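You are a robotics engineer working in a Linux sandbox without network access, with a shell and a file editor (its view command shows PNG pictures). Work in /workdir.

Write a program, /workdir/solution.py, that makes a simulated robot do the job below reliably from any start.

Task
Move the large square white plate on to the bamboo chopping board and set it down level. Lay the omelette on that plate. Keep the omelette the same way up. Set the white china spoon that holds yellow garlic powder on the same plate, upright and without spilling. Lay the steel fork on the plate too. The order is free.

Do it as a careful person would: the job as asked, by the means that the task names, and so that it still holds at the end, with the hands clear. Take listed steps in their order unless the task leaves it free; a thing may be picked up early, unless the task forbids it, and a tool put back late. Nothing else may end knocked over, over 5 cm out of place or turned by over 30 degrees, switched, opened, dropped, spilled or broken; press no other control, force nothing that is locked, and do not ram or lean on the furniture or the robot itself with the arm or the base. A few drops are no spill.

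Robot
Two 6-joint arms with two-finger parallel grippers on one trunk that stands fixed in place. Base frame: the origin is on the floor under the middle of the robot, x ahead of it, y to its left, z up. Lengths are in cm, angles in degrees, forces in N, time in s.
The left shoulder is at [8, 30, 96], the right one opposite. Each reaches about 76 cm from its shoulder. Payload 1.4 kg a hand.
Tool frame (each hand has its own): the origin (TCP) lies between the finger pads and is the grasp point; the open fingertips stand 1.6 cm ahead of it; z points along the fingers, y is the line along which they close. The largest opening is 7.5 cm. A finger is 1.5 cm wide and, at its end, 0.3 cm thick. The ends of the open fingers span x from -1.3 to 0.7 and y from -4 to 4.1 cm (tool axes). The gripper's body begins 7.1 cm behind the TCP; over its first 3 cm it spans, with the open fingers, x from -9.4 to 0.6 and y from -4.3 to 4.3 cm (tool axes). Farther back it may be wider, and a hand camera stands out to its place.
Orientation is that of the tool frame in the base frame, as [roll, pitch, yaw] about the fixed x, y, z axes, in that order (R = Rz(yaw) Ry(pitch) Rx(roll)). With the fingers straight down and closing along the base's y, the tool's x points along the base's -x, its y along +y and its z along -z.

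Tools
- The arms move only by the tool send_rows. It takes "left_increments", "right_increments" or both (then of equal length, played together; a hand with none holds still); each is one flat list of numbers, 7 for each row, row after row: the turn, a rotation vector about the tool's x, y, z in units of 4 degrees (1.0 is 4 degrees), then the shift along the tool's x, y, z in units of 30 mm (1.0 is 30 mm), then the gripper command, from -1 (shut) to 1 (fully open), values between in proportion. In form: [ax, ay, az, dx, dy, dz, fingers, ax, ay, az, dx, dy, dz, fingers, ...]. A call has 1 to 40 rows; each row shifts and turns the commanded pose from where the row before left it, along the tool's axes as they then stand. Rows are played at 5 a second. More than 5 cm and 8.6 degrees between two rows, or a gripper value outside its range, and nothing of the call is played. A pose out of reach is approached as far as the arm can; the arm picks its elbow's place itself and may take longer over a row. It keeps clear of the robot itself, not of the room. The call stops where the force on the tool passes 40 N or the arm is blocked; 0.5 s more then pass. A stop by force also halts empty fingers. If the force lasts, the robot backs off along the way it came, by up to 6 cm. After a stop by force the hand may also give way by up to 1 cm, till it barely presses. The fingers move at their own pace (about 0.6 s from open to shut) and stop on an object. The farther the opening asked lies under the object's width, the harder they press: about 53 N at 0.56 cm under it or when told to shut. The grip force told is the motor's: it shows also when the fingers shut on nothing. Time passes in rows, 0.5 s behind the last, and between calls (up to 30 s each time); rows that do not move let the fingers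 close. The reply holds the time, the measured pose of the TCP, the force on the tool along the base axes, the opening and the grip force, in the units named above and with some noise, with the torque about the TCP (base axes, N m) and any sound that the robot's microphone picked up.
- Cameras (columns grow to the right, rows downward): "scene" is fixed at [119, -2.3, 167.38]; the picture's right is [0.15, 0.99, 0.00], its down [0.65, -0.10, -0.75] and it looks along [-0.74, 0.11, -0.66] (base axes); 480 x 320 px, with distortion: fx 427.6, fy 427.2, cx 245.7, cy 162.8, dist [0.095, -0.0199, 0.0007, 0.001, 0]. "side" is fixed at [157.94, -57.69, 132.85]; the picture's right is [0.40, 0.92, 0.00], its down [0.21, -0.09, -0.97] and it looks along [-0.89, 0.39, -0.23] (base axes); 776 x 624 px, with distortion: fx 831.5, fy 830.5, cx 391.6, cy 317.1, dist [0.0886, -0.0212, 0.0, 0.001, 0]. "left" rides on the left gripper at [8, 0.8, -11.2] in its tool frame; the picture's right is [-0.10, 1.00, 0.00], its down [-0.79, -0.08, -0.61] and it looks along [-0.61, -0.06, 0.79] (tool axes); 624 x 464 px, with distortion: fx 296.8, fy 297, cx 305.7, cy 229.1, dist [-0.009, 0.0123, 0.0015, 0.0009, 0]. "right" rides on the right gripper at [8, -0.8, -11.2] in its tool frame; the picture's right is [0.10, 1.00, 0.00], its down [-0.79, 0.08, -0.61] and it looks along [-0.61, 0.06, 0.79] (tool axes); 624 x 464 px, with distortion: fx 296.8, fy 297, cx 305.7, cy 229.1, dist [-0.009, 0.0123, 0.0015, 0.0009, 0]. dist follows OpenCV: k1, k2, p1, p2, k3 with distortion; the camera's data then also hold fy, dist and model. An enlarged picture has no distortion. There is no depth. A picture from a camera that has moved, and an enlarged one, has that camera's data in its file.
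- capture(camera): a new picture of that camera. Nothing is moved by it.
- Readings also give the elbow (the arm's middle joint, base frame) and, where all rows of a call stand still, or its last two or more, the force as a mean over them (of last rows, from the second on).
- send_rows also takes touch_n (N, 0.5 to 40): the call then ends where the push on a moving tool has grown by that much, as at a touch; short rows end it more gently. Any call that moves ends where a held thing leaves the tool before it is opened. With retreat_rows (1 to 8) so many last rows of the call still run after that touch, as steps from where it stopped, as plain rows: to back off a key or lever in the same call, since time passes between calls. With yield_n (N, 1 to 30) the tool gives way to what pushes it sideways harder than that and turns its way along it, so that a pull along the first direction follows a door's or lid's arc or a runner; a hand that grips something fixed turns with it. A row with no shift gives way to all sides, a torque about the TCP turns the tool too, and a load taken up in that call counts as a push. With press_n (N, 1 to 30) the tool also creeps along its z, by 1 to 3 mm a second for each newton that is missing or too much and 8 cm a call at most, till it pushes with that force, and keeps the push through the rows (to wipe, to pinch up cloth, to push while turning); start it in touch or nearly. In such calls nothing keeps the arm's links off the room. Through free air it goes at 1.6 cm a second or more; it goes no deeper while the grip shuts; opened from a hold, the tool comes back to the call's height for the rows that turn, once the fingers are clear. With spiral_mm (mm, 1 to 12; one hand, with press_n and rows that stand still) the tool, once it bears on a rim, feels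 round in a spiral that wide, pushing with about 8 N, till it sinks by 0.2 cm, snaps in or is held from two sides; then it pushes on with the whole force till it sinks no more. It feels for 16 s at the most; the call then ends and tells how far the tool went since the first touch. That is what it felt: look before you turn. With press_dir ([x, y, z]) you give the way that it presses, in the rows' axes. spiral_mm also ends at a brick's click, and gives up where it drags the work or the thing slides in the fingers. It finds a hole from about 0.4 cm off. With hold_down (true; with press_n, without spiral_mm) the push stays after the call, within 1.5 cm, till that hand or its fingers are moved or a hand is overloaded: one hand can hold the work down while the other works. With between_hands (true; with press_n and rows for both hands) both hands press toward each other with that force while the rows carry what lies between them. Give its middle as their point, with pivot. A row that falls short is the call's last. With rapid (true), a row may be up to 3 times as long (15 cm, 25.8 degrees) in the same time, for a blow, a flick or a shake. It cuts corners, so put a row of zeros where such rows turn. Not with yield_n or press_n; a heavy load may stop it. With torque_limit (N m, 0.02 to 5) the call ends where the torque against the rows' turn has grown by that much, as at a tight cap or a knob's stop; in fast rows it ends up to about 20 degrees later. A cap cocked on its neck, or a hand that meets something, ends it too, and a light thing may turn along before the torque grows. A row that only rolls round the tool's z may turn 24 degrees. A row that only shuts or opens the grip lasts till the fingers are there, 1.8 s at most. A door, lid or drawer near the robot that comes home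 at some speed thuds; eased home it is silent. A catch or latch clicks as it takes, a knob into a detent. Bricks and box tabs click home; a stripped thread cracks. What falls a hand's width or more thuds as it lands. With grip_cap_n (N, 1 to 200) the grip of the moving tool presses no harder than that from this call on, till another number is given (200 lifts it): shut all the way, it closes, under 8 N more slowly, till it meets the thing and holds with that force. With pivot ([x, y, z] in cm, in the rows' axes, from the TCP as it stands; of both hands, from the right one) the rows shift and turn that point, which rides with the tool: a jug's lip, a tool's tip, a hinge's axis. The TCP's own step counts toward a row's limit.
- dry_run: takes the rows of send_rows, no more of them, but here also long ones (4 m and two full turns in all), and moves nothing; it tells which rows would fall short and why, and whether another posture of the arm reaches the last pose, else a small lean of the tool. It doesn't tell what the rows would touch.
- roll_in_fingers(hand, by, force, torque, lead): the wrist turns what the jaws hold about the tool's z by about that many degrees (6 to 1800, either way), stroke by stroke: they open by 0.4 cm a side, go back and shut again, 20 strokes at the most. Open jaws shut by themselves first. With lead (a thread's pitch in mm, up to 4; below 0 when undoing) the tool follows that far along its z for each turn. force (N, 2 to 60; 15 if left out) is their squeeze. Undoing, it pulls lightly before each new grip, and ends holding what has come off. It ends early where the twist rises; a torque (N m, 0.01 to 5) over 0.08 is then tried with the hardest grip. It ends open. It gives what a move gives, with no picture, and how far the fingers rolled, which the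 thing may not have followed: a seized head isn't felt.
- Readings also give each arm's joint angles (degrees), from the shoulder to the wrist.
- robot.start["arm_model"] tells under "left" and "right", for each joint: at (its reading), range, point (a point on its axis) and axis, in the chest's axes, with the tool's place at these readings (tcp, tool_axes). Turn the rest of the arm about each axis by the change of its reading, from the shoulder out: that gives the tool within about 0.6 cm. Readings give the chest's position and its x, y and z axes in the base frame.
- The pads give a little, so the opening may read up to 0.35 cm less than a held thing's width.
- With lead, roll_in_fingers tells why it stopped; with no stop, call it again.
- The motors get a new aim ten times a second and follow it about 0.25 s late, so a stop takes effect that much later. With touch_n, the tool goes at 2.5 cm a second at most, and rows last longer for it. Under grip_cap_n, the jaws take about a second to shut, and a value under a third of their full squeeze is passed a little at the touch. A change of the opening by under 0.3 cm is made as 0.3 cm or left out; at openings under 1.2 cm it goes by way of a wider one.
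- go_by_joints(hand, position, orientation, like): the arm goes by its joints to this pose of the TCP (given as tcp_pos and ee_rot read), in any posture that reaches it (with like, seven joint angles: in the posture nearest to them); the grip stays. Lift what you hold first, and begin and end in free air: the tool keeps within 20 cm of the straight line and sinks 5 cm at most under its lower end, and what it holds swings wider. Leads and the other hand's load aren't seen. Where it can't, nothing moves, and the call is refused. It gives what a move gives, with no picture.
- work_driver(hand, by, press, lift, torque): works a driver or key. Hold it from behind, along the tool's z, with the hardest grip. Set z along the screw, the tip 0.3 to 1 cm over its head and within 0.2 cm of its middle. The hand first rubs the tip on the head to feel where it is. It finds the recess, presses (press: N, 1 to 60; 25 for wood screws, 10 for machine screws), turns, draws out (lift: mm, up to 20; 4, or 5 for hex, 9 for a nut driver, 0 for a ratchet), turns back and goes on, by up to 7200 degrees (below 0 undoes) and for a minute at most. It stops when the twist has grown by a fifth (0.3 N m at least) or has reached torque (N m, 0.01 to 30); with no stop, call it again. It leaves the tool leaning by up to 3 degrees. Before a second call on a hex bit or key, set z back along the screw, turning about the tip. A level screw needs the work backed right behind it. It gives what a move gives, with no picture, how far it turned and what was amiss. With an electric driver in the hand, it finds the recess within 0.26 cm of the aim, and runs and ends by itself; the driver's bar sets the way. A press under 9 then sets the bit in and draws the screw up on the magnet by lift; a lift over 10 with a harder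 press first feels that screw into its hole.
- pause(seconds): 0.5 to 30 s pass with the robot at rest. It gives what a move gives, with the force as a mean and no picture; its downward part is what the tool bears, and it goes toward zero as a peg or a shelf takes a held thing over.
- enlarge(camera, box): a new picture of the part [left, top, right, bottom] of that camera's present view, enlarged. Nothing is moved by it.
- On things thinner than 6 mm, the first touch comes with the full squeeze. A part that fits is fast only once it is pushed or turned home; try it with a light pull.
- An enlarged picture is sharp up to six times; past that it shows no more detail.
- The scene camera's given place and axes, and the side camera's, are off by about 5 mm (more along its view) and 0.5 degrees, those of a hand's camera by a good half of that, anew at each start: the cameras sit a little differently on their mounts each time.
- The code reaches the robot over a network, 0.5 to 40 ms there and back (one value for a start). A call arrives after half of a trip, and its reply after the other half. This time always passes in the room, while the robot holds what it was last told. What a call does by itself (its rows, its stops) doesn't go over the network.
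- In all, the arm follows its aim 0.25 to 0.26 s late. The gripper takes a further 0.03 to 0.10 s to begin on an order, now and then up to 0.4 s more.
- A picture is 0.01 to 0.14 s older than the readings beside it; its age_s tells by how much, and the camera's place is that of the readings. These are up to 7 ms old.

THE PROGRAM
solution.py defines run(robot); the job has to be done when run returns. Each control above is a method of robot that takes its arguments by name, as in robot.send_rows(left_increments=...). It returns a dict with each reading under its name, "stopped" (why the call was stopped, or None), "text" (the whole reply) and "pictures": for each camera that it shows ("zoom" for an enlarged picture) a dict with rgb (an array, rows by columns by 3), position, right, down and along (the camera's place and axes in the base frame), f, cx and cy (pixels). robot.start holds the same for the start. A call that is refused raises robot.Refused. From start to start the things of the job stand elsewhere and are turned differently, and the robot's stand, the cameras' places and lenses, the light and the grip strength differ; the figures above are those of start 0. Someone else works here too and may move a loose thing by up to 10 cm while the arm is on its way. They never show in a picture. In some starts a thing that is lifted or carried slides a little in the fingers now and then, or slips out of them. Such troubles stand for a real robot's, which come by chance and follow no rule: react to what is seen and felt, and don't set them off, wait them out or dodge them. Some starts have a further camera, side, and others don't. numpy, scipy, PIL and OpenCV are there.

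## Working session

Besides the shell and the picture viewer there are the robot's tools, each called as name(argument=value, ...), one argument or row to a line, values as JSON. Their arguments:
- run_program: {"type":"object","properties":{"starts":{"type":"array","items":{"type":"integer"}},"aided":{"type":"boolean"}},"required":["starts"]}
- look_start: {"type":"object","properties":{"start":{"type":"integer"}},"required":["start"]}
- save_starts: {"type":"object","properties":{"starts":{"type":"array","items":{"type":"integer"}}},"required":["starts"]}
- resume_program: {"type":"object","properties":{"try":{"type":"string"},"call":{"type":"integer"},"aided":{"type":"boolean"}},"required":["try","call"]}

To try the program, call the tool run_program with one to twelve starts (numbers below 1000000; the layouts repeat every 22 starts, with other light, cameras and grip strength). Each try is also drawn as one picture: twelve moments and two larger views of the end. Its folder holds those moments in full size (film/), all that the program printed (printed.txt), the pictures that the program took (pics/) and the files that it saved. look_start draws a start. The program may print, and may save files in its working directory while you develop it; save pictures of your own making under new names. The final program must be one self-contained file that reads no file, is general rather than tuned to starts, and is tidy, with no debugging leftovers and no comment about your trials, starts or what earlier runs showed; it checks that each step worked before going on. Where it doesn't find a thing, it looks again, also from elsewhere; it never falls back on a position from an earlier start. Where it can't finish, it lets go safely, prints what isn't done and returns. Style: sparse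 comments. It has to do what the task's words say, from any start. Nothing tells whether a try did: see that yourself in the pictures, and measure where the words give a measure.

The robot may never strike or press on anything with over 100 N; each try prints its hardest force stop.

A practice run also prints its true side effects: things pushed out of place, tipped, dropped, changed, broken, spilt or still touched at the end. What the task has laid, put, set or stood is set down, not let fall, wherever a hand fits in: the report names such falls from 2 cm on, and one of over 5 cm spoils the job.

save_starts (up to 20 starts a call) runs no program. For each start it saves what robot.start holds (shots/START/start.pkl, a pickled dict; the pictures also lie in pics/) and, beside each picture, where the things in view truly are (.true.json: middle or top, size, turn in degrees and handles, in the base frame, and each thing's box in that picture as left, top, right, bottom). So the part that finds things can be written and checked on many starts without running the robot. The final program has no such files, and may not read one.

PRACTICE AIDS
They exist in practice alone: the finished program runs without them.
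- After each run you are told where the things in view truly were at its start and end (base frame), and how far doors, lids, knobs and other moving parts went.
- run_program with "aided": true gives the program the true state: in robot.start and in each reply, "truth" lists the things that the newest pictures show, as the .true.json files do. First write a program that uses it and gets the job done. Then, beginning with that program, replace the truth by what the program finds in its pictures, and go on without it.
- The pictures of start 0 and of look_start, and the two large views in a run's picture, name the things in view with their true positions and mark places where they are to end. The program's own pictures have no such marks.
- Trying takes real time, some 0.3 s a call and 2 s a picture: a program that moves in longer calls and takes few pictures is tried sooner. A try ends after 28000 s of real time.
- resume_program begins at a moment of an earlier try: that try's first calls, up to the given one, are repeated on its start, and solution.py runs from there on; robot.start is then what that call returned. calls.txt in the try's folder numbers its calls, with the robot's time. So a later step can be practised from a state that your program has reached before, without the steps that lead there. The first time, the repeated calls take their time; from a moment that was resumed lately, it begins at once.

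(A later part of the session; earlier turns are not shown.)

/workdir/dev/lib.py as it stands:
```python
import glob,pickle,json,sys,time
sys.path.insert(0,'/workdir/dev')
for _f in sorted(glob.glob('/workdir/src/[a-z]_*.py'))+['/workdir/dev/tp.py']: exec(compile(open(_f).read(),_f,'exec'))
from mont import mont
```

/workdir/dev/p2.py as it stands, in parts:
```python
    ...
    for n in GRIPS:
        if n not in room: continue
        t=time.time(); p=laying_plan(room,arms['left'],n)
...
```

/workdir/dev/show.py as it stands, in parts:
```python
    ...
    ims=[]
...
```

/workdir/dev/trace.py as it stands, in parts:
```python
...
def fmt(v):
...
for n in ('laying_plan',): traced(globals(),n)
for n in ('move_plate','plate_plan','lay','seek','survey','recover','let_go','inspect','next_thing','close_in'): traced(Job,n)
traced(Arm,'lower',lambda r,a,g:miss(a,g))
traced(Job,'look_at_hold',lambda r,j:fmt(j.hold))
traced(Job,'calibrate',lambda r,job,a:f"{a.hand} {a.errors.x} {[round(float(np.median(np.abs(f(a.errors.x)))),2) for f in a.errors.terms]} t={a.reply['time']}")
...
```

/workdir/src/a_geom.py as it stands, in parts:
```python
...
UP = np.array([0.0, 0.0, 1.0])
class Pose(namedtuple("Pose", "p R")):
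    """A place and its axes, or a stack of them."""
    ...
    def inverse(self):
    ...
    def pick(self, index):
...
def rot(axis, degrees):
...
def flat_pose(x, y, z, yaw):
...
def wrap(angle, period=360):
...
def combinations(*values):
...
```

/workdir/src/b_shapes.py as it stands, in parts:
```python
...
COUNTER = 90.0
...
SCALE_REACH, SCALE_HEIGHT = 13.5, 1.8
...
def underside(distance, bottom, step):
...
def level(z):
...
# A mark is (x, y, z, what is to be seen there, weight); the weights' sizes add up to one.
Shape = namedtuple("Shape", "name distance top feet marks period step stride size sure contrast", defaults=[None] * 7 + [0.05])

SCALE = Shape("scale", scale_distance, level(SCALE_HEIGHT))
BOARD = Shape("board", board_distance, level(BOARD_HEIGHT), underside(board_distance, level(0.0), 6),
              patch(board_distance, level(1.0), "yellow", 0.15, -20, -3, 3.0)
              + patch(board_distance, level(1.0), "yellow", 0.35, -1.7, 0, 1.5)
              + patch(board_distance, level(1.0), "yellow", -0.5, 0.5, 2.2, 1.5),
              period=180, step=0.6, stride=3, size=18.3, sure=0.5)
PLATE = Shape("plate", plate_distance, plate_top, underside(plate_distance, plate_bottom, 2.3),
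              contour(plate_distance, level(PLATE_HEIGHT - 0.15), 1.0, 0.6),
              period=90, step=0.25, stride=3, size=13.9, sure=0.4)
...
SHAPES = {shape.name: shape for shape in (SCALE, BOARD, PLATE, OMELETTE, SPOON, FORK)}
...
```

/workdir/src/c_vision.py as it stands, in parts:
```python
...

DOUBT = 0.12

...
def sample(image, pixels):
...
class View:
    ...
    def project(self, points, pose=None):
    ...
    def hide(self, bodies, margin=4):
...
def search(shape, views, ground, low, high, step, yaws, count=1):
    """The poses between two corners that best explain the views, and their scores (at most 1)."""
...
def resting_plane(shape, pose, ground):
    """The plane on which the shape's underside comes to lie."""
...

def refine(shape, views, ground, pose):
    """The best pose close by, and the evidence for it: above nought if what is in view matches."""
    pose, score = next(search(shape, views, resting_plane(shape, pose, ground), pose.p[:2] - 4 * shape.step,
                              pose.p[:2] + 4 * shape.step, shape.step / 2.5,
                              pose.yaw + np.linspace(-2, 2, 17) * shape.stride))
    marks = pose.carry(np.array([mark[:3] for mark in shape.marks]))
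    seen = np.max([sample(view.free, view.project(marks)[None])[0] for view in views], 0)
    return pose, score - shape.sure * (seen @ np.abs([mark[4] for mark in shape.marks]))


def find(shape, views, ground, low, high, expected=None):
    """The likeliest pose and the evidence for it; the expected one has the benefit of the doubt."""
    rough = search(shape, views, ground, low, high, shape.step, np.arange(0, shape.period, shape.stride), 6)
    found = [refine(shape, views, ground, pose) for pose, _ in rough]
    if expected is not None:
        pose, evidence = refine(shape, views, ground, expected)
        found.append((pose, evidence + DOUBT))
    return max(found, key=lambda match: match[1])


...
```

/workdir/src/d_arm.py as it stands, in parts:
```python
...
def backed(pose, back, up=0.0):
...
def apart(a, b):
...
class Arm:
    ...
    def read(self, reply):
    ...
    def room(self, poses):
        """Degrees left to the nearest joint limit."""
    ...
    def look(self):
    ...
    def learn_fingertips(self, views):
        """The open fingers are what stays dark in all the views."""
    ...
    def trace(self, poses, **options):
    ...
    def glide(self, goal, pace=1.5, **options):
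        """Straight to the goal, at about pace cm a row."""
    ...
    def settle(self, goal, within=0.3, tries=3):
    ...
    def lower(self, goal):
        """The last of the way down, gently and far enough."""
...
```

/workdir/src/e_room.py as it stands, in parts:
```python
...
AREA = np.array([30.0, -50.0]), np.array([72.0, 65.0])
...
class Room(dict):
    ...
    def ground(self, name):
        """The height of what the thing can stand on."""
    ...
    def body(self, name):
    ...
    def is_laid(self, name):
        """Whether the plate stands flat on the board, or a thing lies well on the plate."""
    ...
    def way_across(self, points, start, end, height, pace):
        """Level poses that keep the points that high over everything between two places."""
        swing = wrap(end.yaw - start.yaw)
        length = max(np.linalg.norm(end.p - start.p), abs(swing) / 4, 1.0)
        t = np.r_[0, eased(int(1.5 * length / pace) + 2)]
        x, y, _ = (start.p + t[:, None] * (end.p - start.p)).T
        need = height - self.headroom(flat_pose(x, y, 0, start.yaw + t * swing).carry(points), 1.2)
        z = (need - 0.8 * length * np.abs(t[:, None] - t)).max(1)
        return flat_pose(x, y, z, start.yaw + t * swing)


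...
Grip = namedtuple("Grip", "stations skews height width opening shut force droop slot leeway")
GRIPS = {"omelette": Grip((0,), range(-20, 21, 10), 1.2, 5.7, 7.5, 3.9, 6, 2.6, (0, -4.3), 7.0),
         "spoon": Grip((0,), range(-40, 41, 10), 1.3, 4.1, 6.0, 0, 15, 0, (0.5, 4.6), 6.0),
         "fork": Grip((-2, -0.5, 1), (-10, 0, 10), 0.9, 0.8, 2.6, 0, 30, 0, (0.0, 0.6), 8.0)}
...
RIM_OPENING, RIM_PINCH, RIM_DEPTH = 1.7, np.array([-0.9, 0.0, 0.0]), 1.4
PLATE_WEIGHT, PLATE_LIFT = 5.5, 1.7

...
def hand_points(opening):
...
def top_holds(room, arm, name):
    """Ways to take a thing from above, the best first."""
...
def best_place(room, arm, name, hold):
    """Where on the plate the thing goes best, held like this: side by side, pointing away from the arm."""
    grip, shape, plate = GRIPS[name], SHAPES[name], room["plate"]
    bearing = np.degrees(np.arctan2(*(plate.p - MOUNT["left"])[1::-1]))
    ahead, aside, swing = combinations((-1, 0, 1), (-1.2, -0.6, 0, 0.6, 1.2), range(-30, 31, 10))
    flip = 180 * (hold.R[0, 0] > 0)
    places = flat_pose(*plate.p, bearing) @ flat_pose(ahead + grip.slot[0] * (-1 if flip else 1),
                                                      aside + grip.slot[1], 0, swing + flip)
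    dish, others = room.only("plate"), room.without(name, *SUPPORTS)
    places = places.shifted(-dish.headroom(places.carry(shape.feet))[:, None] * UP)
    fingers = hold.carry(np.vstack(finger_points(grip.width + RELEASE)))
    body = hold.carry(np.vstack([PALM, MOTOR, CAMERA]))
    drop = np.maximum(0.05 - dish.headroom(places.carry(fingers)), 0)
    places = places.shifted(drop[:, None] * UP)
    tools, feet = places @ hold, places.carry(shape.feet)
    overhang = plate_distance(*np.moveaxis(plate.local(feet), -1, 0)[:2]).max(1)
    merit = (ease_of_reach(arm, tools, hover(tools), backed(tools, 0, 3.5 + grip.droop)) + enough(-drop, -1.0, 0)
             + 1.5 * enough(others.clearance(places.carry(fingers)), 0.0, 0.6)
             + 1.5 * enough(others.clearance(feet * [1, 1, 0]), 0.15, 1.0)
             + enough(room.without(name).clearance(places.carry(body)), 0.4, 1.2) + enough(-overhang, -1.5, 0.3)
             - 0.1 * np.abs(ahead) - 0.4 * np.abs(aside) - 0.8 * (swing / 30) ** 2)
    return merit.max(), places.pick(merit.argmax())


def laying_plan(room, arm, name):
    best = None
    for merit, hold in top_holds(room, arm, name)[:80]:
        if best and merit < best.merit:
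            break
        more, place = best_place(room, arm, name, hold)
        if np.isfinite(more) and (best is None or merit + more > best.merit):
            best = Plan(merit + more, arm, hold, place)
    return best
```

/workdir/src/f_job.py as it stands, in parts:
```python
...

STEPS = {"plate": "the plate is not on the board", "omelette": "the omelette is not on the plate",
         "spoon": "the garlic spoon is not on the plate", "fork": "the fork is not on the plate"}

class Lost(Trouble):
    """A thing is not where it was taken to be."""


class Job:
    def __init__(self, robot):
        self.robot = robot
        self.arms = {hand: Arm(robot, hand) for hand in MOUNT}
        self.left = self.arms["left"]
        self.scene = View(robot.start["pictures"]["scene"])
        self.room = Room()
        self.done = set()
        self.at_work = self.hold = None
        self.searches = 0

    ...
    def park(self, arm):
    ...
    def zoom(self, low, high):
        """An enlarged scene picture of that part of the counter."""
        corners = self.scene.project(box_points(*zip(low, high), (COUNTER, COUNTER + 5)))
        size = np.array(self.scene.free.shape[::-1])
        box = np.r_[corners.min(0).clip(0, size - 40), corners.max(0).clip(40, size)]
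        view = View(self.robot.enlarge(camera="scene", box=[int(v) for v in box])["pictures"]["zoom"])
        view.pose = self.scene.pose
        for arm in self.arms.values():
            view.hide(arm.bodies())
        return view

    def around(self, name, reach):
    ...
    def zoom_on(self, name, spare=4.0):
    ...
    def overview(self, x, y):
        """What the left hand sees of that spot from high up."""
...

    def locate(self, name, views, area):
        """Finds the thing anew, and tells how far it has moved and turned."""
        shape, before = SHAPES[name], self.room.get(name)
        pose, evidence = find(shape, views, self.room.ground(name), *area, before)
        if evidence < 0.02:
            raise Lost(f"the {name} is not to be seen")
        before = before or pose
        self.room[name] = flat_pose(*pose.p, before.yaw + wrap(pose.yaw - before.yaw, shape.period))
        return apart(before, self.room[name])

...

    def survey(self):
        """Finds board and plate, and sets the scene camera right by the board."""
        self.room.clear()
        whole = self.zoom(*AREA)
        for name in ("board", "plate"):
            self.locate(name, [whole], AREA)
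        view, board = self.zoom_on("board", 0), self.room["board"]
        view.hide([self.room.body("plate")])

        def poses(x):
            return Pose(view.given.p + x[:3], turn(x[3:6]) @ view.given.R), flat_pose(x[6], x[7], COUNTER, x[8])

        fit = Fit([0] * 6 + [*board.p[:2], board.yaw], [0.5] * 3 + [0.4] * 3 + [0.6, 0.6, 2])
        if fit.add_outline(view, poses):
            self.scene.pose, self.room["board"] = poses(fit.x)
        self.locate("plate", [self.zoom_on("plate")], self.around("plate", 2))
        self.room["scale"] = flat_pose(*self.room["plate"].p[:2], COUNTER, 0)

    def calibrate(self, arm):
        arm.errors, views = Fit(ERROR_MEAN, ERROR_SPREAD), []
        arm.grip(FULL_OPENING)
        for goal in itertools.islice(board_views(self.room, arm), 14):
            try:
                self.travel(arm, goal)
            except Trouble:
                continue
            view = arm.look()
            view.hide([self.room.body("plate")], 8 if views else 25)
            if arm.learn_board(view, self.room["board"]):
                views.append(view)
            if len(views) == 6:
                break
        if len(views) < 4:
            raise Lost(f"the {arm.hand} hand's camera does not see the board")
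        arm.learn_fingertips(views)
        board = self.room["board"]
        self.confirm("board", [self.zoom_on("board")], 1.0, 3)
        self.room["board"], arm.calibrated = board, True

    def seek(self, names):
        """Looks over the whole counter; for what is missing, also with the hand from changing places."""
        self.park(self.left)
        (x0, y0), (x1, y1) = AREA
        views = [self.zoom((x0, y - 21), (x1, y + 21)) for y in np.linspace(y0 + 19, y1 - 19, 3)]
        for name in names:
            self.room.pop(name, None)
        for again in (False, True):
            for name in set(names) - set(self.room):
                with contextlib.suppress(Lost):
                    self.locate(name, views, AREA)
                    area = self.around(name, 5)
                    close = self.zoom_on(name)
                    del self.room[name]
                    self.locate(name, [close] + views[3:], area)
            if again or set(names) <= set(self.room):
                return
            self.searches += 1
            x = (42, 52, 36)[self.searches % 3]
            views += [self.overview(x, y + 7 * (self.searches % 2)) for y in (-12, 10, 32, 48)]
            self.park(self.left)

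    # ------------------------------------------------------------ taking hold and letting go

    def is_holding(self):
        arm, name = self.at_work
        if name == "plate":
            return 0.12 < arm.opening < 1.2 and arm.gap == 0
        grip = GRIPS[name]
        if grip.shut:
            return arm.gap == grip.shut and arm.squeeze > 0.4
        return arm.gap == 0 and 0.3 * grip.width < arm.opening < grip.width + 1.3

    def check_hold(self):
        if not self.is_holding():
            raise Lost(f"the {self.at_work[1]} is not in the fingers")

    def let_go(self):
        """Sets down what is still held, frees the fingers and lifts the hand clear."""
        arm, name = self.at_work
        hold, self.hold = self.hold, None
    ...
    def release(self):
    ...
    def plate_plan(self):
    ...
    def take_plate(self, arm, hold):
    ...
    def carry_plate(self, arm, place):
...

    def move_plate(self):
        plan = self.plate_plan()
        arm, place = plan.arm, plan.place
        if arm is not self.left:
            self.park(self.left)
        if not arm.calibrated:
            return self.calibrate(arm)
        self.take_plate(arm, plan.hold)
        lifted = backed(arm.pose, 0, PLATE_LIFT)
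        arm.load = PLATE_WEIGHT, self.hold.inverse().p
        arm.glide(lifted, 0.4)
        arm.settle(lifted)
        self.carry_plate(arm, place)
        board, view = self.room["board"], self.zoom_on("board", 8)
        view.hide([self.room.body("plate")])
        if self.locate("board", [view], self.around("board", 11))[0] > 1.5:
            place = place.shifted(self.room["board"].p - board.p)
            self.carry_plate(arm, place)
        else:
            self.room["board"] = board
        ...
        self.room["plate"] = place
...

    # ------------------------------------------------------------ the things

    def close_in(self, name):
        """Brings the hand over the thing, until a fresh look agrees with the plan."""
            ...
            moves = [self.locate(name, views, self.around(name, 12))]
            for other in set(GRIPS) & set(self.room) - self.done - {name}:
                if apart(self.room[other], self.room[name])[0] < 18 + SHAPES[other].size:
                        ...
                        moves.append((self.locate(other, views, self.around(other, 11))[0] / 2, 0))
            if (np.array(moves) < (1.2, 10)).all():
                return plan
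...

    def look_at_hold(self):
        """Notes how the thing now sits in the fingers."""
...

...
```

```bash
cd /workdir && grep -E "TRUE.*plate|find board|glide|settle" runs/013_start9/trace.txt | cut -c1-100 | sed -n '4,24p'; echo; grep -n -E "TRUE|find|!!|grip|glide" runs/013_start15/trace.txt | cut -c1-110 | sed -n '9,40p'; grep -E "TRUE.*spoon|find spoon" runs/013_start15/trace.txt | cut -c1-110 | tail -12
```

```text
#35 settle miss [0.07 0.16 0.03] [-0.3  0.1 -0. ] z=94.92 bias [-0.04  0.51  0.19 -0.68 -0.26  0.15]
#36 glide miss [-0.23 -0.05 -0.17] [ 0.2 -0.2 -0.1] z=93.75 bias [ 0.08  0.38 -0.1  -0.18 -0.02 -0.0
#36 settle miss [-0.23 -0.05 -0.17] [ 0.2 -0.2 -0.1] z=93.75 bias [ 0.08  0.38 -0.1  -0.18 -0.02 -0.
      TRUE #38 square dinner plate [50.0, -12.1, 93.1] yaw -90.0 tilt 0
      TRUE #39 square dinner plate [50.4, -12.1, 95.6] yaw -92.0 tilt 3
#39 glide miss [0.01 0.05 0.27] [-0.4 -1.5  1.4] z=95.97 bias [ 0.08 -0.19  0.27  1.33  1.48 -0.44] 
#39 settle miss [0.01 0.05 0.27] [-0.4 -1.5  1.4] z=95.97 bias [ 0.08 -0.19  0.27  1.33  1.48 -0.44]
      TRUE #40 square dinner plate [49.4, 10.4, 93.7] yaw -96.0 tilt 2
      TRUE #41 square dinner plate [50.0, 11.1, 96.1] yaw -93.0 tilt 4
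      TRUE #42 square dinner plate [49.7, 11.0, 93.9] yaw -94.0 tilt 1
      TRUE #43 square dinner plate [49.9, 10.8, 94.3] yaw -94.0 tilt 0
#43 settle miss [-0.05 -0.06 -0.34] [ 0.7  0.6 -0.5] z=95.31 bias [ 0.17  0.11 -0.52  0.25  0.06 -0.
#44 find board 1v (50.75 13.42 90.00 y-4) score 0.25 off [1.2  1.92 0.  ] -4
      TRUE #45 square dinner plate [51.3, 12.7, 94.5] yaw -94.0 tilt 0
#45 settle miss [ 0.1  -0.16 -0.16] [ 0.5  0.2 -0.1] z=95.50 bias [ 0.11 -0.41 -0.21  0.19  0.03 -0.
      TRUE #46 square dinner plate [51.2, 12.7, 93.5] yaw -94.0 tilt 1
#46 glide miss [ 0.01 -0.12  0.39] [-0.1 -0.2 -0.1] z=94.34 bias [ 0.11 -0.41 -0.21  0.19  0.03 -0.6
      TRUE #47 square dinner plate [51.1, 12.8, 93.1] yaw -94.0 tilt 0
      TRUE #48 square dinner plate [51.1, 12.8, 93.0] yaw -94.0 tilt 0
#49 glide miss [0.13 0.14 0.08] [-0.1 -0.2 -0.2] z=95.14 bias [0. 0. 0. 0. 0. 0.] F=[2.6, -0.8, -2.3
#50 glide miss [ 0.21  0.09 -0.11] [ 0.2 -0.3  0.2] z=101.03 bias [-0.15 -0.58 -0.2   1.2  -0.05 -0.

20:#32 find plate 1v (50.20 -11.50 91.80 y-0) score 0.64 off [0.2 0.5 0. ] 0
22:#33 grip (7.5,) o=7.49 f=0.1 z=105.53
29:#53 find board 1v (48.96 14.00 90.00 y3) score 0.48 off [-0.04  1.    0.  ] 3
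32:#55 grip (1.7,) o=1.66 f=0.1 z=100.82
34:#59 find plate 1v (50.30 -11.50 91.80 y1) score 0.62 off [-0.09 -0.03  0.  ] 0
35:#60 glide miss [-0.19 -0.04 -0.11] [ 0.   0.2 -0.1] z=94.78 bias [ 0.04  0.4  -0.3  -0.24 -0.27  0.24] F=[-
37:#61 glide miss [-0.25 -0.08  0.  ] [ 0.3 -0.4  0.2] z=93.92 bias [ 0.22  0.19 -0.14 -0.31  0.3   0.21] F=[-
39:#62 find plate 1v (50.30 -11.50 91.80 y-0) score 0.57 off [-0.09 -0.03  0.  ] -0
40:      TRUE #63 square dinner plate [50.1, -12.1, 93.1] yaw -90.0 tilt 0
41:#63 grip (0, 200) o=0.43 f=53.7 z=93.81
42:      TRUE #64 square dinner plate [50.1, -12.3, 94.1] yaw -90.0 tilt 1
43:#64 glide miss [ 0.04 -0.2  -0.81] [ 0.2  0.1 -0.5] z=94.69 bias [ 0.21 -0.56 -0.55  1.22 -0.06 -0.15] F=[0
44:      TRUE #65 square dinner plate [50.1, -12.1, 94.6] yaw -90.0 tilt 1
45:      TRUE #66 square dinner plate [50.1, -12.0, 94.8] yaw -90.0 tilt 1
47:      TRUE #67 square dinner plate [49.4, 11.6, 95.1] yaw -90.0 tilt 1
48:      TRUE #68 square dinner plate [49.3, 11.8, 94.8] yaw -90.0 tilt 0
50:#69 find board 1v (49.92 12.80 90.00 y3) score 0.36 off [ 0.72 -0.72  0.  ] 2
51:      TRUE #70 square dinner plate [49.3, 11.8, 93.1] yaw -90.0 tilt 0
52:#70 glide miss [-0.05 -0.01  0.19] [-0.1 -0.1  0.1] z=93.95 bias [ 0.18 -0.21 -0.14  0.64 -0.1  -0.23] F=[-
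53:      TRUE #72 square dinner plate [49.3, 11.8, 93.0] yaw -90.0 tilt 0
54:#72 grip (1.7,) o=1.73 f=0.1 z=93.81
55:#73 glide miss [ 0.01  0.07 -0.2 ] [-0.  -0.1 -0.2] z=94.59 bias [0. 0. 0. 0. 0. 0.] F=[1.9, -2.1, -1.9] o=
56:#74 glide miss [-0.05  0.02 -0.24] [ 0.2 -0.  -0.1] z=100.35 bias [-0.02 -0.23 -0.39  0.6   0.04 -0.11] F=[
58:#77 find plate 1v (49.45 12.23 91.80 y2) score 0.61 off [-0.06 -0.1   0.1 ] 1
60:#80 find omelette 3v (46.62 32.92 90.00 y24) score 0.25 off [ 0.07 -0.58  0.  ] 1
61:#81 find omelette 1v (46.78 32.96 90.00 y25) score 0.31 off [ 0.23 -0.54  0.  ] 2
62:#81 find spoon 3v (58.28 43.00 90.00 y40) score 0.18 off [ 0.13 -0.17  0.  ] -5
63:#82 find spoon 1v (58.28 43.00 90.00 y40) score 0.19 off [ 0.13 -0.17  0.  ] -5
64:#82 find fork 3v (49.90 -20.25 90.03 y-1) score 0.33 off [  8.86 -67.51   0.03] -71
65:#83 find fork 1v (50.15 -20.35 90.03 y-1) score 0.34 off [  9.11 -67.61   0.03] -70
71:#84 grip (7.5,) o=7.49 f=0.1 z=105.18
74:#88 find omelette 2v (46.54 33.44 90.00 y25) score 0.55 off [-0.01 -0.06  0.  ] 2
#114 find spoon 2v (58.52 43.24 90.00 y44) score 0.37 off [0.37 0.07 0.  ] -1
#118 find spoon 2v (58.36 43.16 90.00 y46) score 0.38 off [ 0.21 -0.01  0.  ] 1
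      TRUE #121 china garlic spoon [56.9, 41.2, 91.5] yaw 44.0 tilt 0
#123 find spoon 2v (58.60 42.92 90.00 y43) score 0.26 off [ 0.43 -0.12  0.  ] -1
      TRUE #124 china garlic spoon [57.0, 41.2, 92.8] yaw 44.0 tilt 0
      TRUE #125 china garlic spoon [49.7, 16.7, 95.3] yaw -28.0 tilt 8
#127 find spoon 2v (51.76 16.33 93.76 y-25) score 0.33 off [ 0.29 -0.07  0.56] 3
      TRUE #128 china garlic spoon [49.7, 16.7, 95.1] yaw -28.0 tilt 8
      TRUE #129 china garlic spoon [49.7, 16.7, 95.2] yaw -28.0 tilt 8
      TRUE #130 china garlic spoon [49.7, 16.6, 94.6] yaw -29.0 tilt 8
      TRUE #131 china garlic spoon [49.9, 16.7, 93.9] yaw -29.0 tilt 0
#136 find spoon 2v (51.81 16.45 92.80 y-29) score 0.31 off [0.16 0.08 0.4 ] -1
```

```bash
cd /workdir && grep -E "find|calibrate|!!|survey" runs/013_start15/trace.txt | cut -c1-230 | head -12; grep -h calibrate runs/013_*/trace.txt | cut -c1-200
```

```text
#5 find board 1v (49.20 15.04 90.00 y3) score 0.33 off [0.2  2.04 0.  ] 3
#5 find plate 1v (50.40 -11.15 91.80 y0) score 0.39 off [0.4  0.85 0.  ] 0
#7 find plate 1v (50.40 -11.25 91.80 y0) score 0.65 off [0.4  0.75 0.  ] 0
#7 survey .
#27 find board 1v (48.91 14.34 90.00 y3) score 0.48 off [-0.09  1.34  0.  ] 3
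#27 calibrate . left !! Lost the board has been moved
#30 find board 1v (48.96 14.44 90.00 y3) score 0.36 off [-0.04  1.44  0.  ] 3
#30 find plate 1v (50.30 -11.20 91.80 y-1) score 0.51 off [0.3 0.8 0. ] -1
#32 find plate 1v (50.20 -11.50 91.80 y-0) score 0.64 off [0.2 0.5 0. ] 0
#32 survey .
#53 find board 1v (48.96 14.00 90.00 y3) score 0.48 off [-0.04  1.    0.  ] 3
#53 calibrate left [ 0.18  0.44  0.56  3.65 -0.64  0.35  1.57  0.19 -0.51  0.1  -1.33  0.03 -0.21 -0.12  0.22 -0.12  0.01] [0.54, 0.27, 0.29, 0.33, 0.66, 0.33, 2.29] t=92.3
#29 calibrate left [-0.5   0.69  1.02  0.43 -2.43 -1.45  0.04 -0.15 -0.12  0.03 -1.67 -0.26 -0.05  0.58 -0.13 -0.24 -0.2 ] [0.23, 0.35, 0.33, 0.36, 0.62, 0.27, 0.29] t=50.5
#27 calibrate left [ 0.86  0.34  0.69 -2.5   0.11  0.35 -2.62 -1.07 -0.14  0.01 -1.35  0.03  0.11 -0.08  0.23 -0.12  0.21] [0.23, 0.55, 0.32, 0.48, 0.35, 0.4, 2.57] t=36.4
#27 calibrate left [ 0.25  0.26  1.32 -0.38 -1.57  1.21  0.21 -1.11 -0.    0.18 -1.21  0.11 -0.14 -0.   -0.25 -0.37 -0.08] [1.14, 0.37, 0.29, 0.33, 0.38, 0.22, 0.34] t=37.5
#27 calibrate left [-0.19  0.53  0.6  -1.43 -1.68  3.37  0.42  0.11 -0.14  0.23 -1.64 -0.25  0.18 -0.14 -0.22  0.42  0.02] [0.37, 0.53, 0.9, 0.86, 0.29, 0.26, 0.11] t=36.3
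#27 calibrate left [ 0.01  0.06  1.05 -2.58 -0.39  1.96  0.14 -0.34 -0.    0.16 -1.13 -0.08 -0.28 -0.16 -0.22  0.37 -0.07] [0.37, 0.62, 0.87, 0.56, 0.24, 0.21, 0.18] t=36.9
#27 calibrate . left !! Lost the board has been moved
#53 calibrate left [ 0.18  0.44  0.56  3.65 -0.64  0.35  1.57  0.19 -0.51  0.1  -1.33  0.03 -0.21 -0.12  0.22 -0.12  0.01] [0.54, 0.27, 0.29, 0.33, 0.66, 0.33, 2.29] t=92.3
#29 calibrate left [ 0.16  0.03  1.1  -0.1   0.44 -1.32  0.81  0.8  -0.33  0.01 -1.55 -0.26 -0.02 -0.07 -0.01 -0.22 -0.15] [0.4, 0.48, 0.42, 0.32, 0.36, 0.22, 1.62] t=49.8
#27 calibrate left [ 0.53  0.29  0.96  1.54  1.1  -0.75 -0.19  0.27 -0.18  0.07 -1.18 -0.65  0.61  0.58  0.07  0.04 -0.06] [0.1, 0.34, 0.21, 0.41, 0.3, 0.31, 0.59] t=45.6
#27 calibrate left [-0.18  0.63  0.65  1.43 -0.2  -0.79  1.56 -0.23 -0.34 -0.   -1.52  0.17 -0.04 -0.3   0.01 -0.34  0.08] [0.7, 0.42, 0.28, 0.42, 0.68, 0.41, 0.48] t=37.2
#28 calibrate left [ 0.18 -0.11  1.23  2.06  0.19  1.17  2.81  0.2  -0.42  0.34 -1.25 -0.22 -0.14  0.72 -0.3   0.21 -0.05] [0.28, 0.9, 0.63, 0.33, 0.52, 0.25, 0.27] t=37.9
#28 calibrate left [ 0.75  0.19  0.49 -0.1   1.74 -2.93  0.42  1.4  -0.27  0.   -1.28 -0.34 -0.1  -0.1  -0.36 -0.21 -0.15] [0.15, 0.33, 0.33, 0.46, 0.3, 0.2, 0.18] t=45.6
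#27 calibrate left [ 1.1   0.23  0.42 -0.38  0.37  1.08  0.21 -2.22 -0.21 -0.1  -1.19 -0.01 -0.15  0.28 -0.21 -0.24  0.05] [0.2, 0.32, 0.36, 0.41, 0.62, 0.26, 0.08] t=36.7
```

```bash
cd /workdir/dev && python3 show.py 013_start15:27:board 013_start15:80:omelette
```

```text
(no output)
```

View /workdir/viz/a.png

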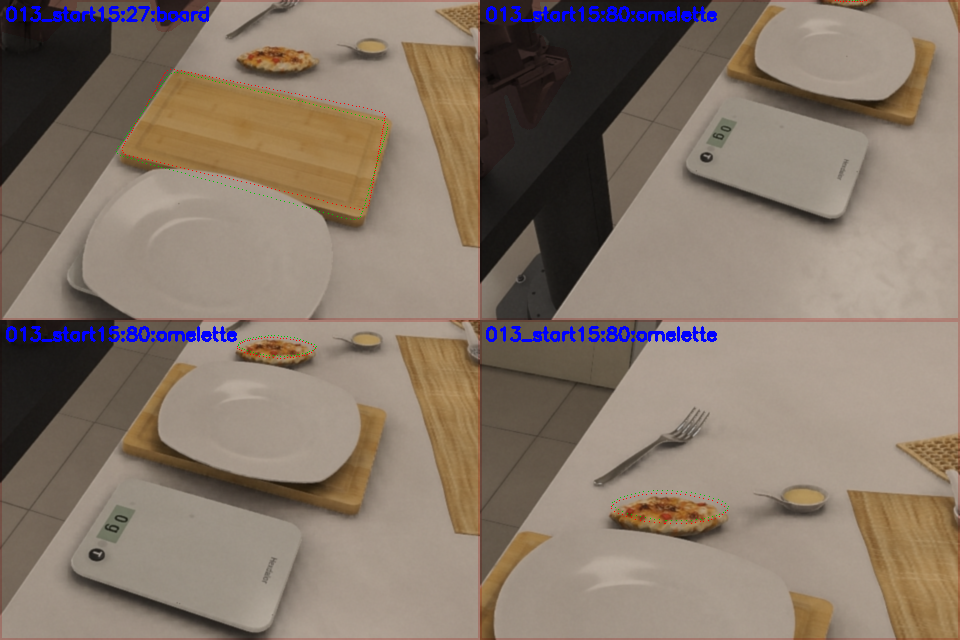

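```bash
cd /workdir && python3 - <<'EOF'
def rep(a,b):
    global s
    assert s.count(a)==1,(s.count(a),a)
    s=s.replace(a,b)
s=open('src/c_vision.py').read()
a=s.index('def refine('); b=s.index('def find(')
s=s[:a]+'''def refine(shape, views, ground, pose, leeway=4):
    """The best pose close by, and the evidence for it: above nought if what is in view matches."""
    pose, score = next(search(shape, views, resting_plane(shape, pose, ground), pose.p[:2] - leeway * shape.step,
                              pose.p[:2] + leeway * shape.step, shape.step / 2.5,
                              pose.yaw + np.arange(-2 * leeway, 2 * leeway + 1) * shape.stride / 4))
    marks = pose.carry(np.array([mark[:3] for mark in shape.marks]))
    seen = np.max([sample(view.free, view.project(marks)[None])[0] for view in views], 0)
    return pose, score - shape.sure * (seen @ np.abs([mark[4] for mark in shape.marks]))


'''+s[b:]
rep('DOUBT = 0.12','DOUBT = 0.07')
open('src/c_vision.py','w').write(s)
s=open('src/b_shapes.py').read()
rep('size=18.3, sure=0.5','size=18.3, sure=0.65')
rep('SCALE = Shape("scale", scale_distance, level(SCALE_HEIGHT))','SCALE = Shape("scale", scale_distance, level(SCALE_HEIGHT), underside(scale_distance, level(0.0), 6))')
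rep('defaults=[None] * 7 + [0.05]','defaults=[None] * 6 + [0.05]')
open('src/b_shapes.py','w').write(s)

s=open('src/e_room.py').read()
a=s.index('GRIPS = {'); b=s.index('PINCH = ')
s=s[:a]+'''GRIPS = {"fork": Grip((-2, -0.5, 1), (-10, 0, 10), 0.9, 0.8, 3.0, 0, 30, 0, (0.0, 0.5), 9.0),
         "omelette": Grip((0,), range(-20, 21, 10), 1.2, 5.7, 7.5, 3.9, 6, 2.6, (0, -4.4), 7.5),
         "spoon": Grip((0,), range(-40, 41, 10), 1.3, 4.1, 6.0, 0, 15, 0, (0.5, 4.5), 6.5)}
'''+s[b:]
rep('PLATE_WEIGHT, PLATE_LIFT = 5.5, 1.7','PLATE_WEIGHT, PLATE_LIFT = 5.5, 1.9')
rep('.carry(points), 1.2)','.carry(points), 2.5)')
a=s.index('    ahead, aside, swing = combinations((-1, 0, 1)'); b=s.index('    dish, others = ')
s=s[:a]+'''    ahead, aside, swing = combinations((-1, 0, 1), np.arange(-grip.leeway + 1, grip.leeway - 0.9, 0.5), range(-30, 31, 10))
    flip = 180 * (hold.R[0, 0] > 0)
    places = flat_pose(*plate.p, bearing) @ flat_pose(ahead + grip.slot[0] * (-1 if flip else 1), aside, 0, swing + flip)
'''+s[b:]
rep('- 0.4 * np.abs(aside) - 0.8 * (swing','- 0.4 * np.abs(aside - grip.slot[1]) - 0.8 * (swing')
rep('2.6, (0, -4.4), 7.5)','2.6, (0, -4.5), 7.5)')
rep('top_holds(room, arm, name)[:80]','top_holds(room, arm, name)[:40]')
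open('src/e_room.py','w').write(s)

s=open('src/f_job.py').read()
rep('''        self.done = set()
''','')
a=s.index('    def locate(self'); b=s.index('    def survey(')
s=s[:a]+'''    def locate(self, name, views, area, least=0.02):
        """Finds the thing anew, and tells how far it has moved and turned."""
        shape, before = SHAPES[name], self.room.get(name)
        pose, evidence = find(shape, views, self.room.ground(name), *area, before)
        if evidence < least:
            raise Lost(f"the {name} is not to be seen")
        before = before or pose
        self.room[name] = flat_pose(*pose.p, before.yaw + wrap(pose.yaw - before.yaw, shape.period))
        return apart(before, self.room[name])

    def confirm(self, name, views, within, turned):
        distance, angle = self.locate(name, views, self.around(name, 12))
        if distance > within or angle > turned:
            raise Lost(f"the {name} has been moved")

    def board_view(self, spare):
        view = self.zoom_on("board", spare)
        view.hide([self.room.body("plate")])
        return view

    def board_is_there(self):
        return refine(BOARD, [self.board_view(2)], level(COUNTER), self.room["board"], 0)[1] > -0.01

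'''+s[b:]
rep('''        view, board = self.zoom_on("board", 0), self.room["board"]
        view.hide([self.room.body("plate")])
''','''        view, board = self.board_view(0), self.room["board"]
''')
rep('''        if len(views) < 4:
            raise Lost(f"the {arm.hand} hand's camera does not see the board")
        arm.learn_fingertips(views)
        board = self.room["board"]
        self.confirm("board", [self.zoom_on("board")], 1.0, 3)
        self.room["board"], arm.calibrated = board, True
''','''        if len(views) < 4 or not self.board_is_there():
            raise Lost(f"the {arm.hand} hand's camera does not find the board")
        arm.learn_fingertips(views)
        arm.calibrated = True
''')
a=s.index('    def seek('); b=s.index('    # ------------------------------------------------------------ taking hold')
s=s[:a]+'''    def seek(self, names):
        """Searches the whole counter; for what is still missing, also with the hand from changing places."""
        (x0, y0), (x1, y1) = AREA
        wide, close = [self.zoom((x0, y - 21), (x1, y + 21)) for y in np.linspace(y0 + 19, y1 - 19, 3)], []
        for _ in range(2):
            for view in wide + close if "plate" not in names else ():
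                view.hide([self.room.body("scale")])
            for name in set(names) - set(self.room):
                with contextlib.suppress(Lost):
                    self.locate(name, wide + close, AREA)
                    area, view = self.around(name, 5), self.zoom_on(name)
                    del self.room[name]
                    self.locate(name, [view] + close, area)
            if close or set(names) <= set(self.room):
                return
            self.searches += 1
            x, y = self.room["board"].p[:2] + [(3, 6), (-8, 0), (-2, -5)][self.searches % 3]
            close = [self.overview(x, y + aside) for aside in ((-25, -5) if "plate" in names else (0, 18, 36))]
            self.park(self.left)

    def refresh(self, names):
        for name in set(names) & set(self.room):
            try:
                self.locate(name, [self.zoom_on(name)], self.around(name, 5), 0.1)
            except Lost:
                del self.room[name]
        if not set(names) <= set(self.room):
            self.seek(names)

    def look_round(self):
        """Finds everything afresh, with the arms out of the way."""
        for arm in self.arms.values():
            self.park(arm)
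        self.refresh(["plate"])
        if "plate" not in self.room:
            raise Lost("the plate is not to be found")
        if not self.board_is_there():
            self.locate("board", [self.board_view(11)], self.around("board", 12))
        self.refresh(GRIPS)

'''+s[b:]
a=s.index('    def move_plate('); b=s.index('    # ------------------------------------------------------------ the things')
s=s[:a]+'''    def move_plate(self):
        plan = self.plate_plan()
        arm, place = plan.arm, plan.place
        if not arm.calibrated:
            return self.calibrate(arm)
        self.take_plate(arm, plan.hold)
        origin, lifted = self.room["plate"], backed(arm.pose, 0, PLATE_LIFT)
        arm.load = PLATE_WEIGHT, self.hold.inverse().p
        arm.glide(lifted, 0.4)
        arm.settle(lifted)
        self.carry_plate(arm, place)
        if not self.board_is_there():
            place = origin
            self.carry_plate(arm, place)
        arm.glide(place @ self.hold, 0.4, free=False)
        self.room["plate"] = place
        self.release()

'''+s[b:]
a=s.index('            for other in set(GRIPS) & set(self.room)'); b=s.index('            if (np.array(moves)')
s=s[:a]+'''            for other in set(GRIPS) & set(self.room) - {name}:
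                if apart(self.room[other], self.room[name])[0] < 18 and not self.room.is_laid(other):
                    with contextlib.suppress(Lost):
                        moves.append((self.locate(other, views, self.around(other, 11), 0.2)[0] / 2, 0))
'''+s[b:]
a=s.index('    def look_at_hold(')
s=s[:a]+'''    def look_at_hold(self, views):
        """Notes how the thing now sits in the fingers."""
        arm, name = self.at_work
        self.check_hold()
        thing = arm.pose @ self.hold.inverse()
        seen, evidence = find(SHAPES[name], views, level(thing.p[2]), thing.p[:2] - 3, thing.p[:2] + 3, thing)
        swing = wrap(seen.yaw - thing.yaw, SHAPES[name].period)
        if evidence > 0.12 and abs(swing) < 50 and not GRIPS[name].droop:
            self.hold = Pose(seen.p, rot("z", swing) @ thing.R).inverse() @ arm.pose

    def pick_up(self, name):
        arm, grip = self.left, GRIPS[name]
        plan = self.close_in(name)
        arm.grip(grip.opening)
        arm.glide(backed(self.room[name] @ plan.hold, 0, 2.8))
        self.at_work = arm, name
        self.confirm(name, [arm.look(), self.zoom_on(name)], 1.5, 10)
        arm.lower(self.room[name] @ plan.hold)
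        arm.grip(grip.shut, grip.force, rest=7)
        self.check_hold()
        self.hold = self.room[name].inverse() @ arm.pose
        self.look_at_hold([arm.look(), self.zoom_on(name)])
        del self.room[name]
        return plan.place

    def carry(self, place):
        """Takes what is held to over that place, no higher than need be."""
        arm, name = self.at_work
        shape, thing = SHAPES[name], arm.pose @ self.hold.inverse()
        feet = shape.feet - GRIPS[name].droop * (0.3 + 0.7 * np.abs(shape.feet[:, :1]) / shape.size) * UP
        way = self.room.way_across(np.vstack([feet, self.hold.carry(hand_points(arm.opening))]),
                                   flat_pose(*thing.p, thing.yaw), place, 1.2, 1.2)
        arm.glide(way.pick(0) @ self.hold, 0.7)
        if (arm.pose @ self.hold.inverse()).p[2] < way.p[0, 2] - 0.4:
            arm.settle(way.pick(0) @ self.hold, tries=1)
        self.check_hold()
        arm.trace([way.pick(k) @ self.hold for k in range(1, len(way.p))])

    def follow_plate(self, views):
        """Notes where the plate and its load are now, and tells whether it has been moved."""
        before, load = self.room["plate"], [name for name in GRIPS if self.room.is_laid(name)]
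        pose, evidence = find(PLATE, views, self.room.ground("plate"), *self.around("plate", 11), before)
        if evidence < 0.1 or apart(before, pose)[0] < 1.5:
            return False
        self.room["plate"] = flat_pose(*pose.p, before.yaw + wrap(pose.yaw - before.yaw, PLATE.period))
        for name in load:
            self.room[name] = self.room["plate"] @ before.inverse() @ self.room[name]
        return True

    def lay(self, name):
        arm, place = self.left, self.pick_up(name)

        def best(otherwise):
            merit, place = best_place(self.room, arm, name, self.hold)
            return place if np.isfinite(merit) else otherwise

        for _ in range(2):
            place = best(place)
            self.carry(place)
            views = [arm.look(), self.zoom_on("plate", 8)]
            if not self.follow_plate(views):
                break
        else:
            raise Lost("the plate does not stay in place")
        self.look_at_hold(views)
        height = (arm.pose @ self.hold.inverse()).p[2] - place.p[2]
        arm.glide(backed(place @ self.hold, 0, height), 0.7)
        arm.lower(place @ self.hold)
        self.room[name] = place
        self.release()

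    # ------------------------------------------------------------ all in turn

    def undone(self):
        return [name for name in STEPS if not self.room.is_laid(name)]

    def next_thing(self):
        """The first that is easy to take, or else the easiest."""
        merits = {}
        for name in self.undone():
            plan = name in self.room and laying_plan(self.room, self.left, name)
            if plan:
                merits[name] = plan.merit if plan.merit < -2 else 0
        if not merits:
            raise Lost(f"the {self.undone()[0]} is not to be found, or cannot be taken")
        return max(merits, key=merits.get)

    def step(self):
        """Looks, does the next thing that is needed, and tells whether nothing was."""
        if self.at_work:
            self.let_go()
        if not self.left.calibrated:
            self.survey()
            self.calibrate(self.left)
        self.look_round()
        if "plate" in self.undone():
            self.move_plate()
        elif self.undone():
            self.lay(self.next_thing())
        else:
            return True
        return False


def run(robot):
    job, trouble = Job(robot), "out of tries"
    for _ in range(TRIES):
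        try:
            if job.step():
                return
        except Trouble as error:
            trouble = error
    with contextlib.suppress(Trouble):
        if job.at_work:
            job.let_go()
        for arm in job.arms.values():
            job.park(arm)
    print("Not done:", "; ".join(STEPS[name] for name in job.undone()), f"({trouble})")
'''
rep('''        self.room.clear()
''','''        for arm in self.arms.values():
            self.park(arm)
        self.room.clear()
''')
a=s.index('STEPS = {'); b=s.index('class Lost')
s=s[:a]+'''STEPS = {"plate": "the plate is not on the board", "fork": "the fork is not on the plate",
         "omelette": "the omelette is not on the plate", "spoon": "the garlic spoon is not on the plate"}
TRIES = 14


'''+s[b:]
open('src/f_job.py','w').write(s)
s=open('dev/trace.py').read()
rep("'seek','survey','recover','let_go','inspect','next_thing','close_in'","'seek','survey','let_go','look_round','next_thing','close_in','board_is_there','follow_plate'")
rep("lambda r,j:fmt(j.hold)","lambda r,j,v:fmt(j.hold)")
rep("[-700:]","[-400:]")
open('dev/trace.py','w').write(s)
EOF
sed -i 's/        if n not in room: continue/        if n not in room: continue/' dev/p2.py; time python3 dev/p2.py 2>&1 | grep -v " n=" | sed -E 's/ at .*room=/ r=/; s/  +/ /g' | paste - - - | cut -c1-200 | head -12
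```

```text
 fork m=-0.12 r=34,27 place=[0.19 0.46 1.85] -23 0.5	 omelette m=-0.24 r=48,35 place=[-0.83 -4.53 1.49] -23 0.4	 spoon m=-0.68 r=32,50 place=[1.29 4.34 1.13] 157 0.1
 fork m=-0.26 r=27,37 place=[0.25 0.43 1.84] -30 1.2	 omelette m=-0.34 r=54,39 place=[-3.14 -3.37 1.51] -30 0.6	 spoon m=-0.42 r=31,49 place=[1.85 4.13 1.19] 140 0.2
 fork m=-0.14 r=42,28 place=[0.19 0.46 1.87] 157 0.6	 omelette m=-0.24 r=48,35 place=[-0.83 -4.53 1.49] -23 0.5	 spoon m=-0.45 r=30,49 place=[2.21 3.95 1.18] -23 0.2
 fork m=-0.15 r=27,30 place=[0.13 0.48 1.88] 165 0.2	 omelette m=-0.25 r=43,33 place=[-2.16 -4.07 1.52] -15 0.3	 spoon m=-1.52 r=27,33 place=[0.71 4.47 1. ] 165 0.0
 fork m=-0.82 r=28,29 place=[0.13 0.48 1.88] 165 0.1	 omelette m=-0.25 r=43,33 place=[-2.16 -4.07 1.52] -15 0.3	 spoon m=-1.44 r=32,48 place=[1.67 4.21 1.06] -15 0.0
 fork m=-0.14 r=30,28 place=[0.19 0.46 1.87] 157 0.8	 omelette m=-0.39 r=62,53 place=[-0.83 -4.53 1.5 ] -23 0.3	 spoon m=-0.11 r=33,27 place=[2.21 3.95 1.18] -23 0.2
 fork m=-0.12 r=33,27 place=[0.19 0.46 1.85] -23 0.3	 omelette m=-0.24 r=48,35 place=[-0.83 -4.53 1.49] -23 0.6	 spoon m=-0.63 r=30,38 place=[1.29 4.34 1.08] 157 0.1
 fork m=-0.14 r=43,28 place=[0.19 0.46 1.87] 157 0.6	 omelette m=-0.78 r=63,53 place=[-0.83 -4.53 1.46] -23 0.2	 spoon m=-0.50 r=25,28 place=[1.29 4.34 1.19] 157 0.2
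 fork m=-0.14 r=31,28 place=[0.19 0.46 1.87] 157 0.9	 omelette m=-0.24 r=48,35 place=[-0.83 -4.53 1.49] -23 0.6	 spoon m=-0.17 r=28,45 place=[2.21 3.95 1.18] -23 0.1
 fork m=-0.59 r=22,42 place=[0.19 0.46 1.87] 157 0.1	 omelette m=-0.24 r=48,35 place=[-0.83 -4.53 1.49] -23 0.6	 spoon m=-0.13 r=26,28 place=[1.29 4.34 1.2 ] 157 0.2
 fork m=-0.12 r=33,27 place=[0.19 0.46 1.85] -23 0.6	 omelette m=-0.24 r=48,35 place=[-0.83 -4.53 1.49] -23 0.6	 spoon m=-0.13 r=32,36 place=[2.21 3.95 1.18] -23 0.1
 fork m=-0.12 r=42,27 place=[0.19 0.46 1.85] -23 0.5	 omelette m=-0.24 r=48,35 place=[-0.83 -4.53 1.49] -23 0.6	 spoon m=-0.46 r=24,28 place=[1.29 4.34 1.19] 157 0.2
real	0m32.970s
user	0m32.090s
sys	0m1.007s
```

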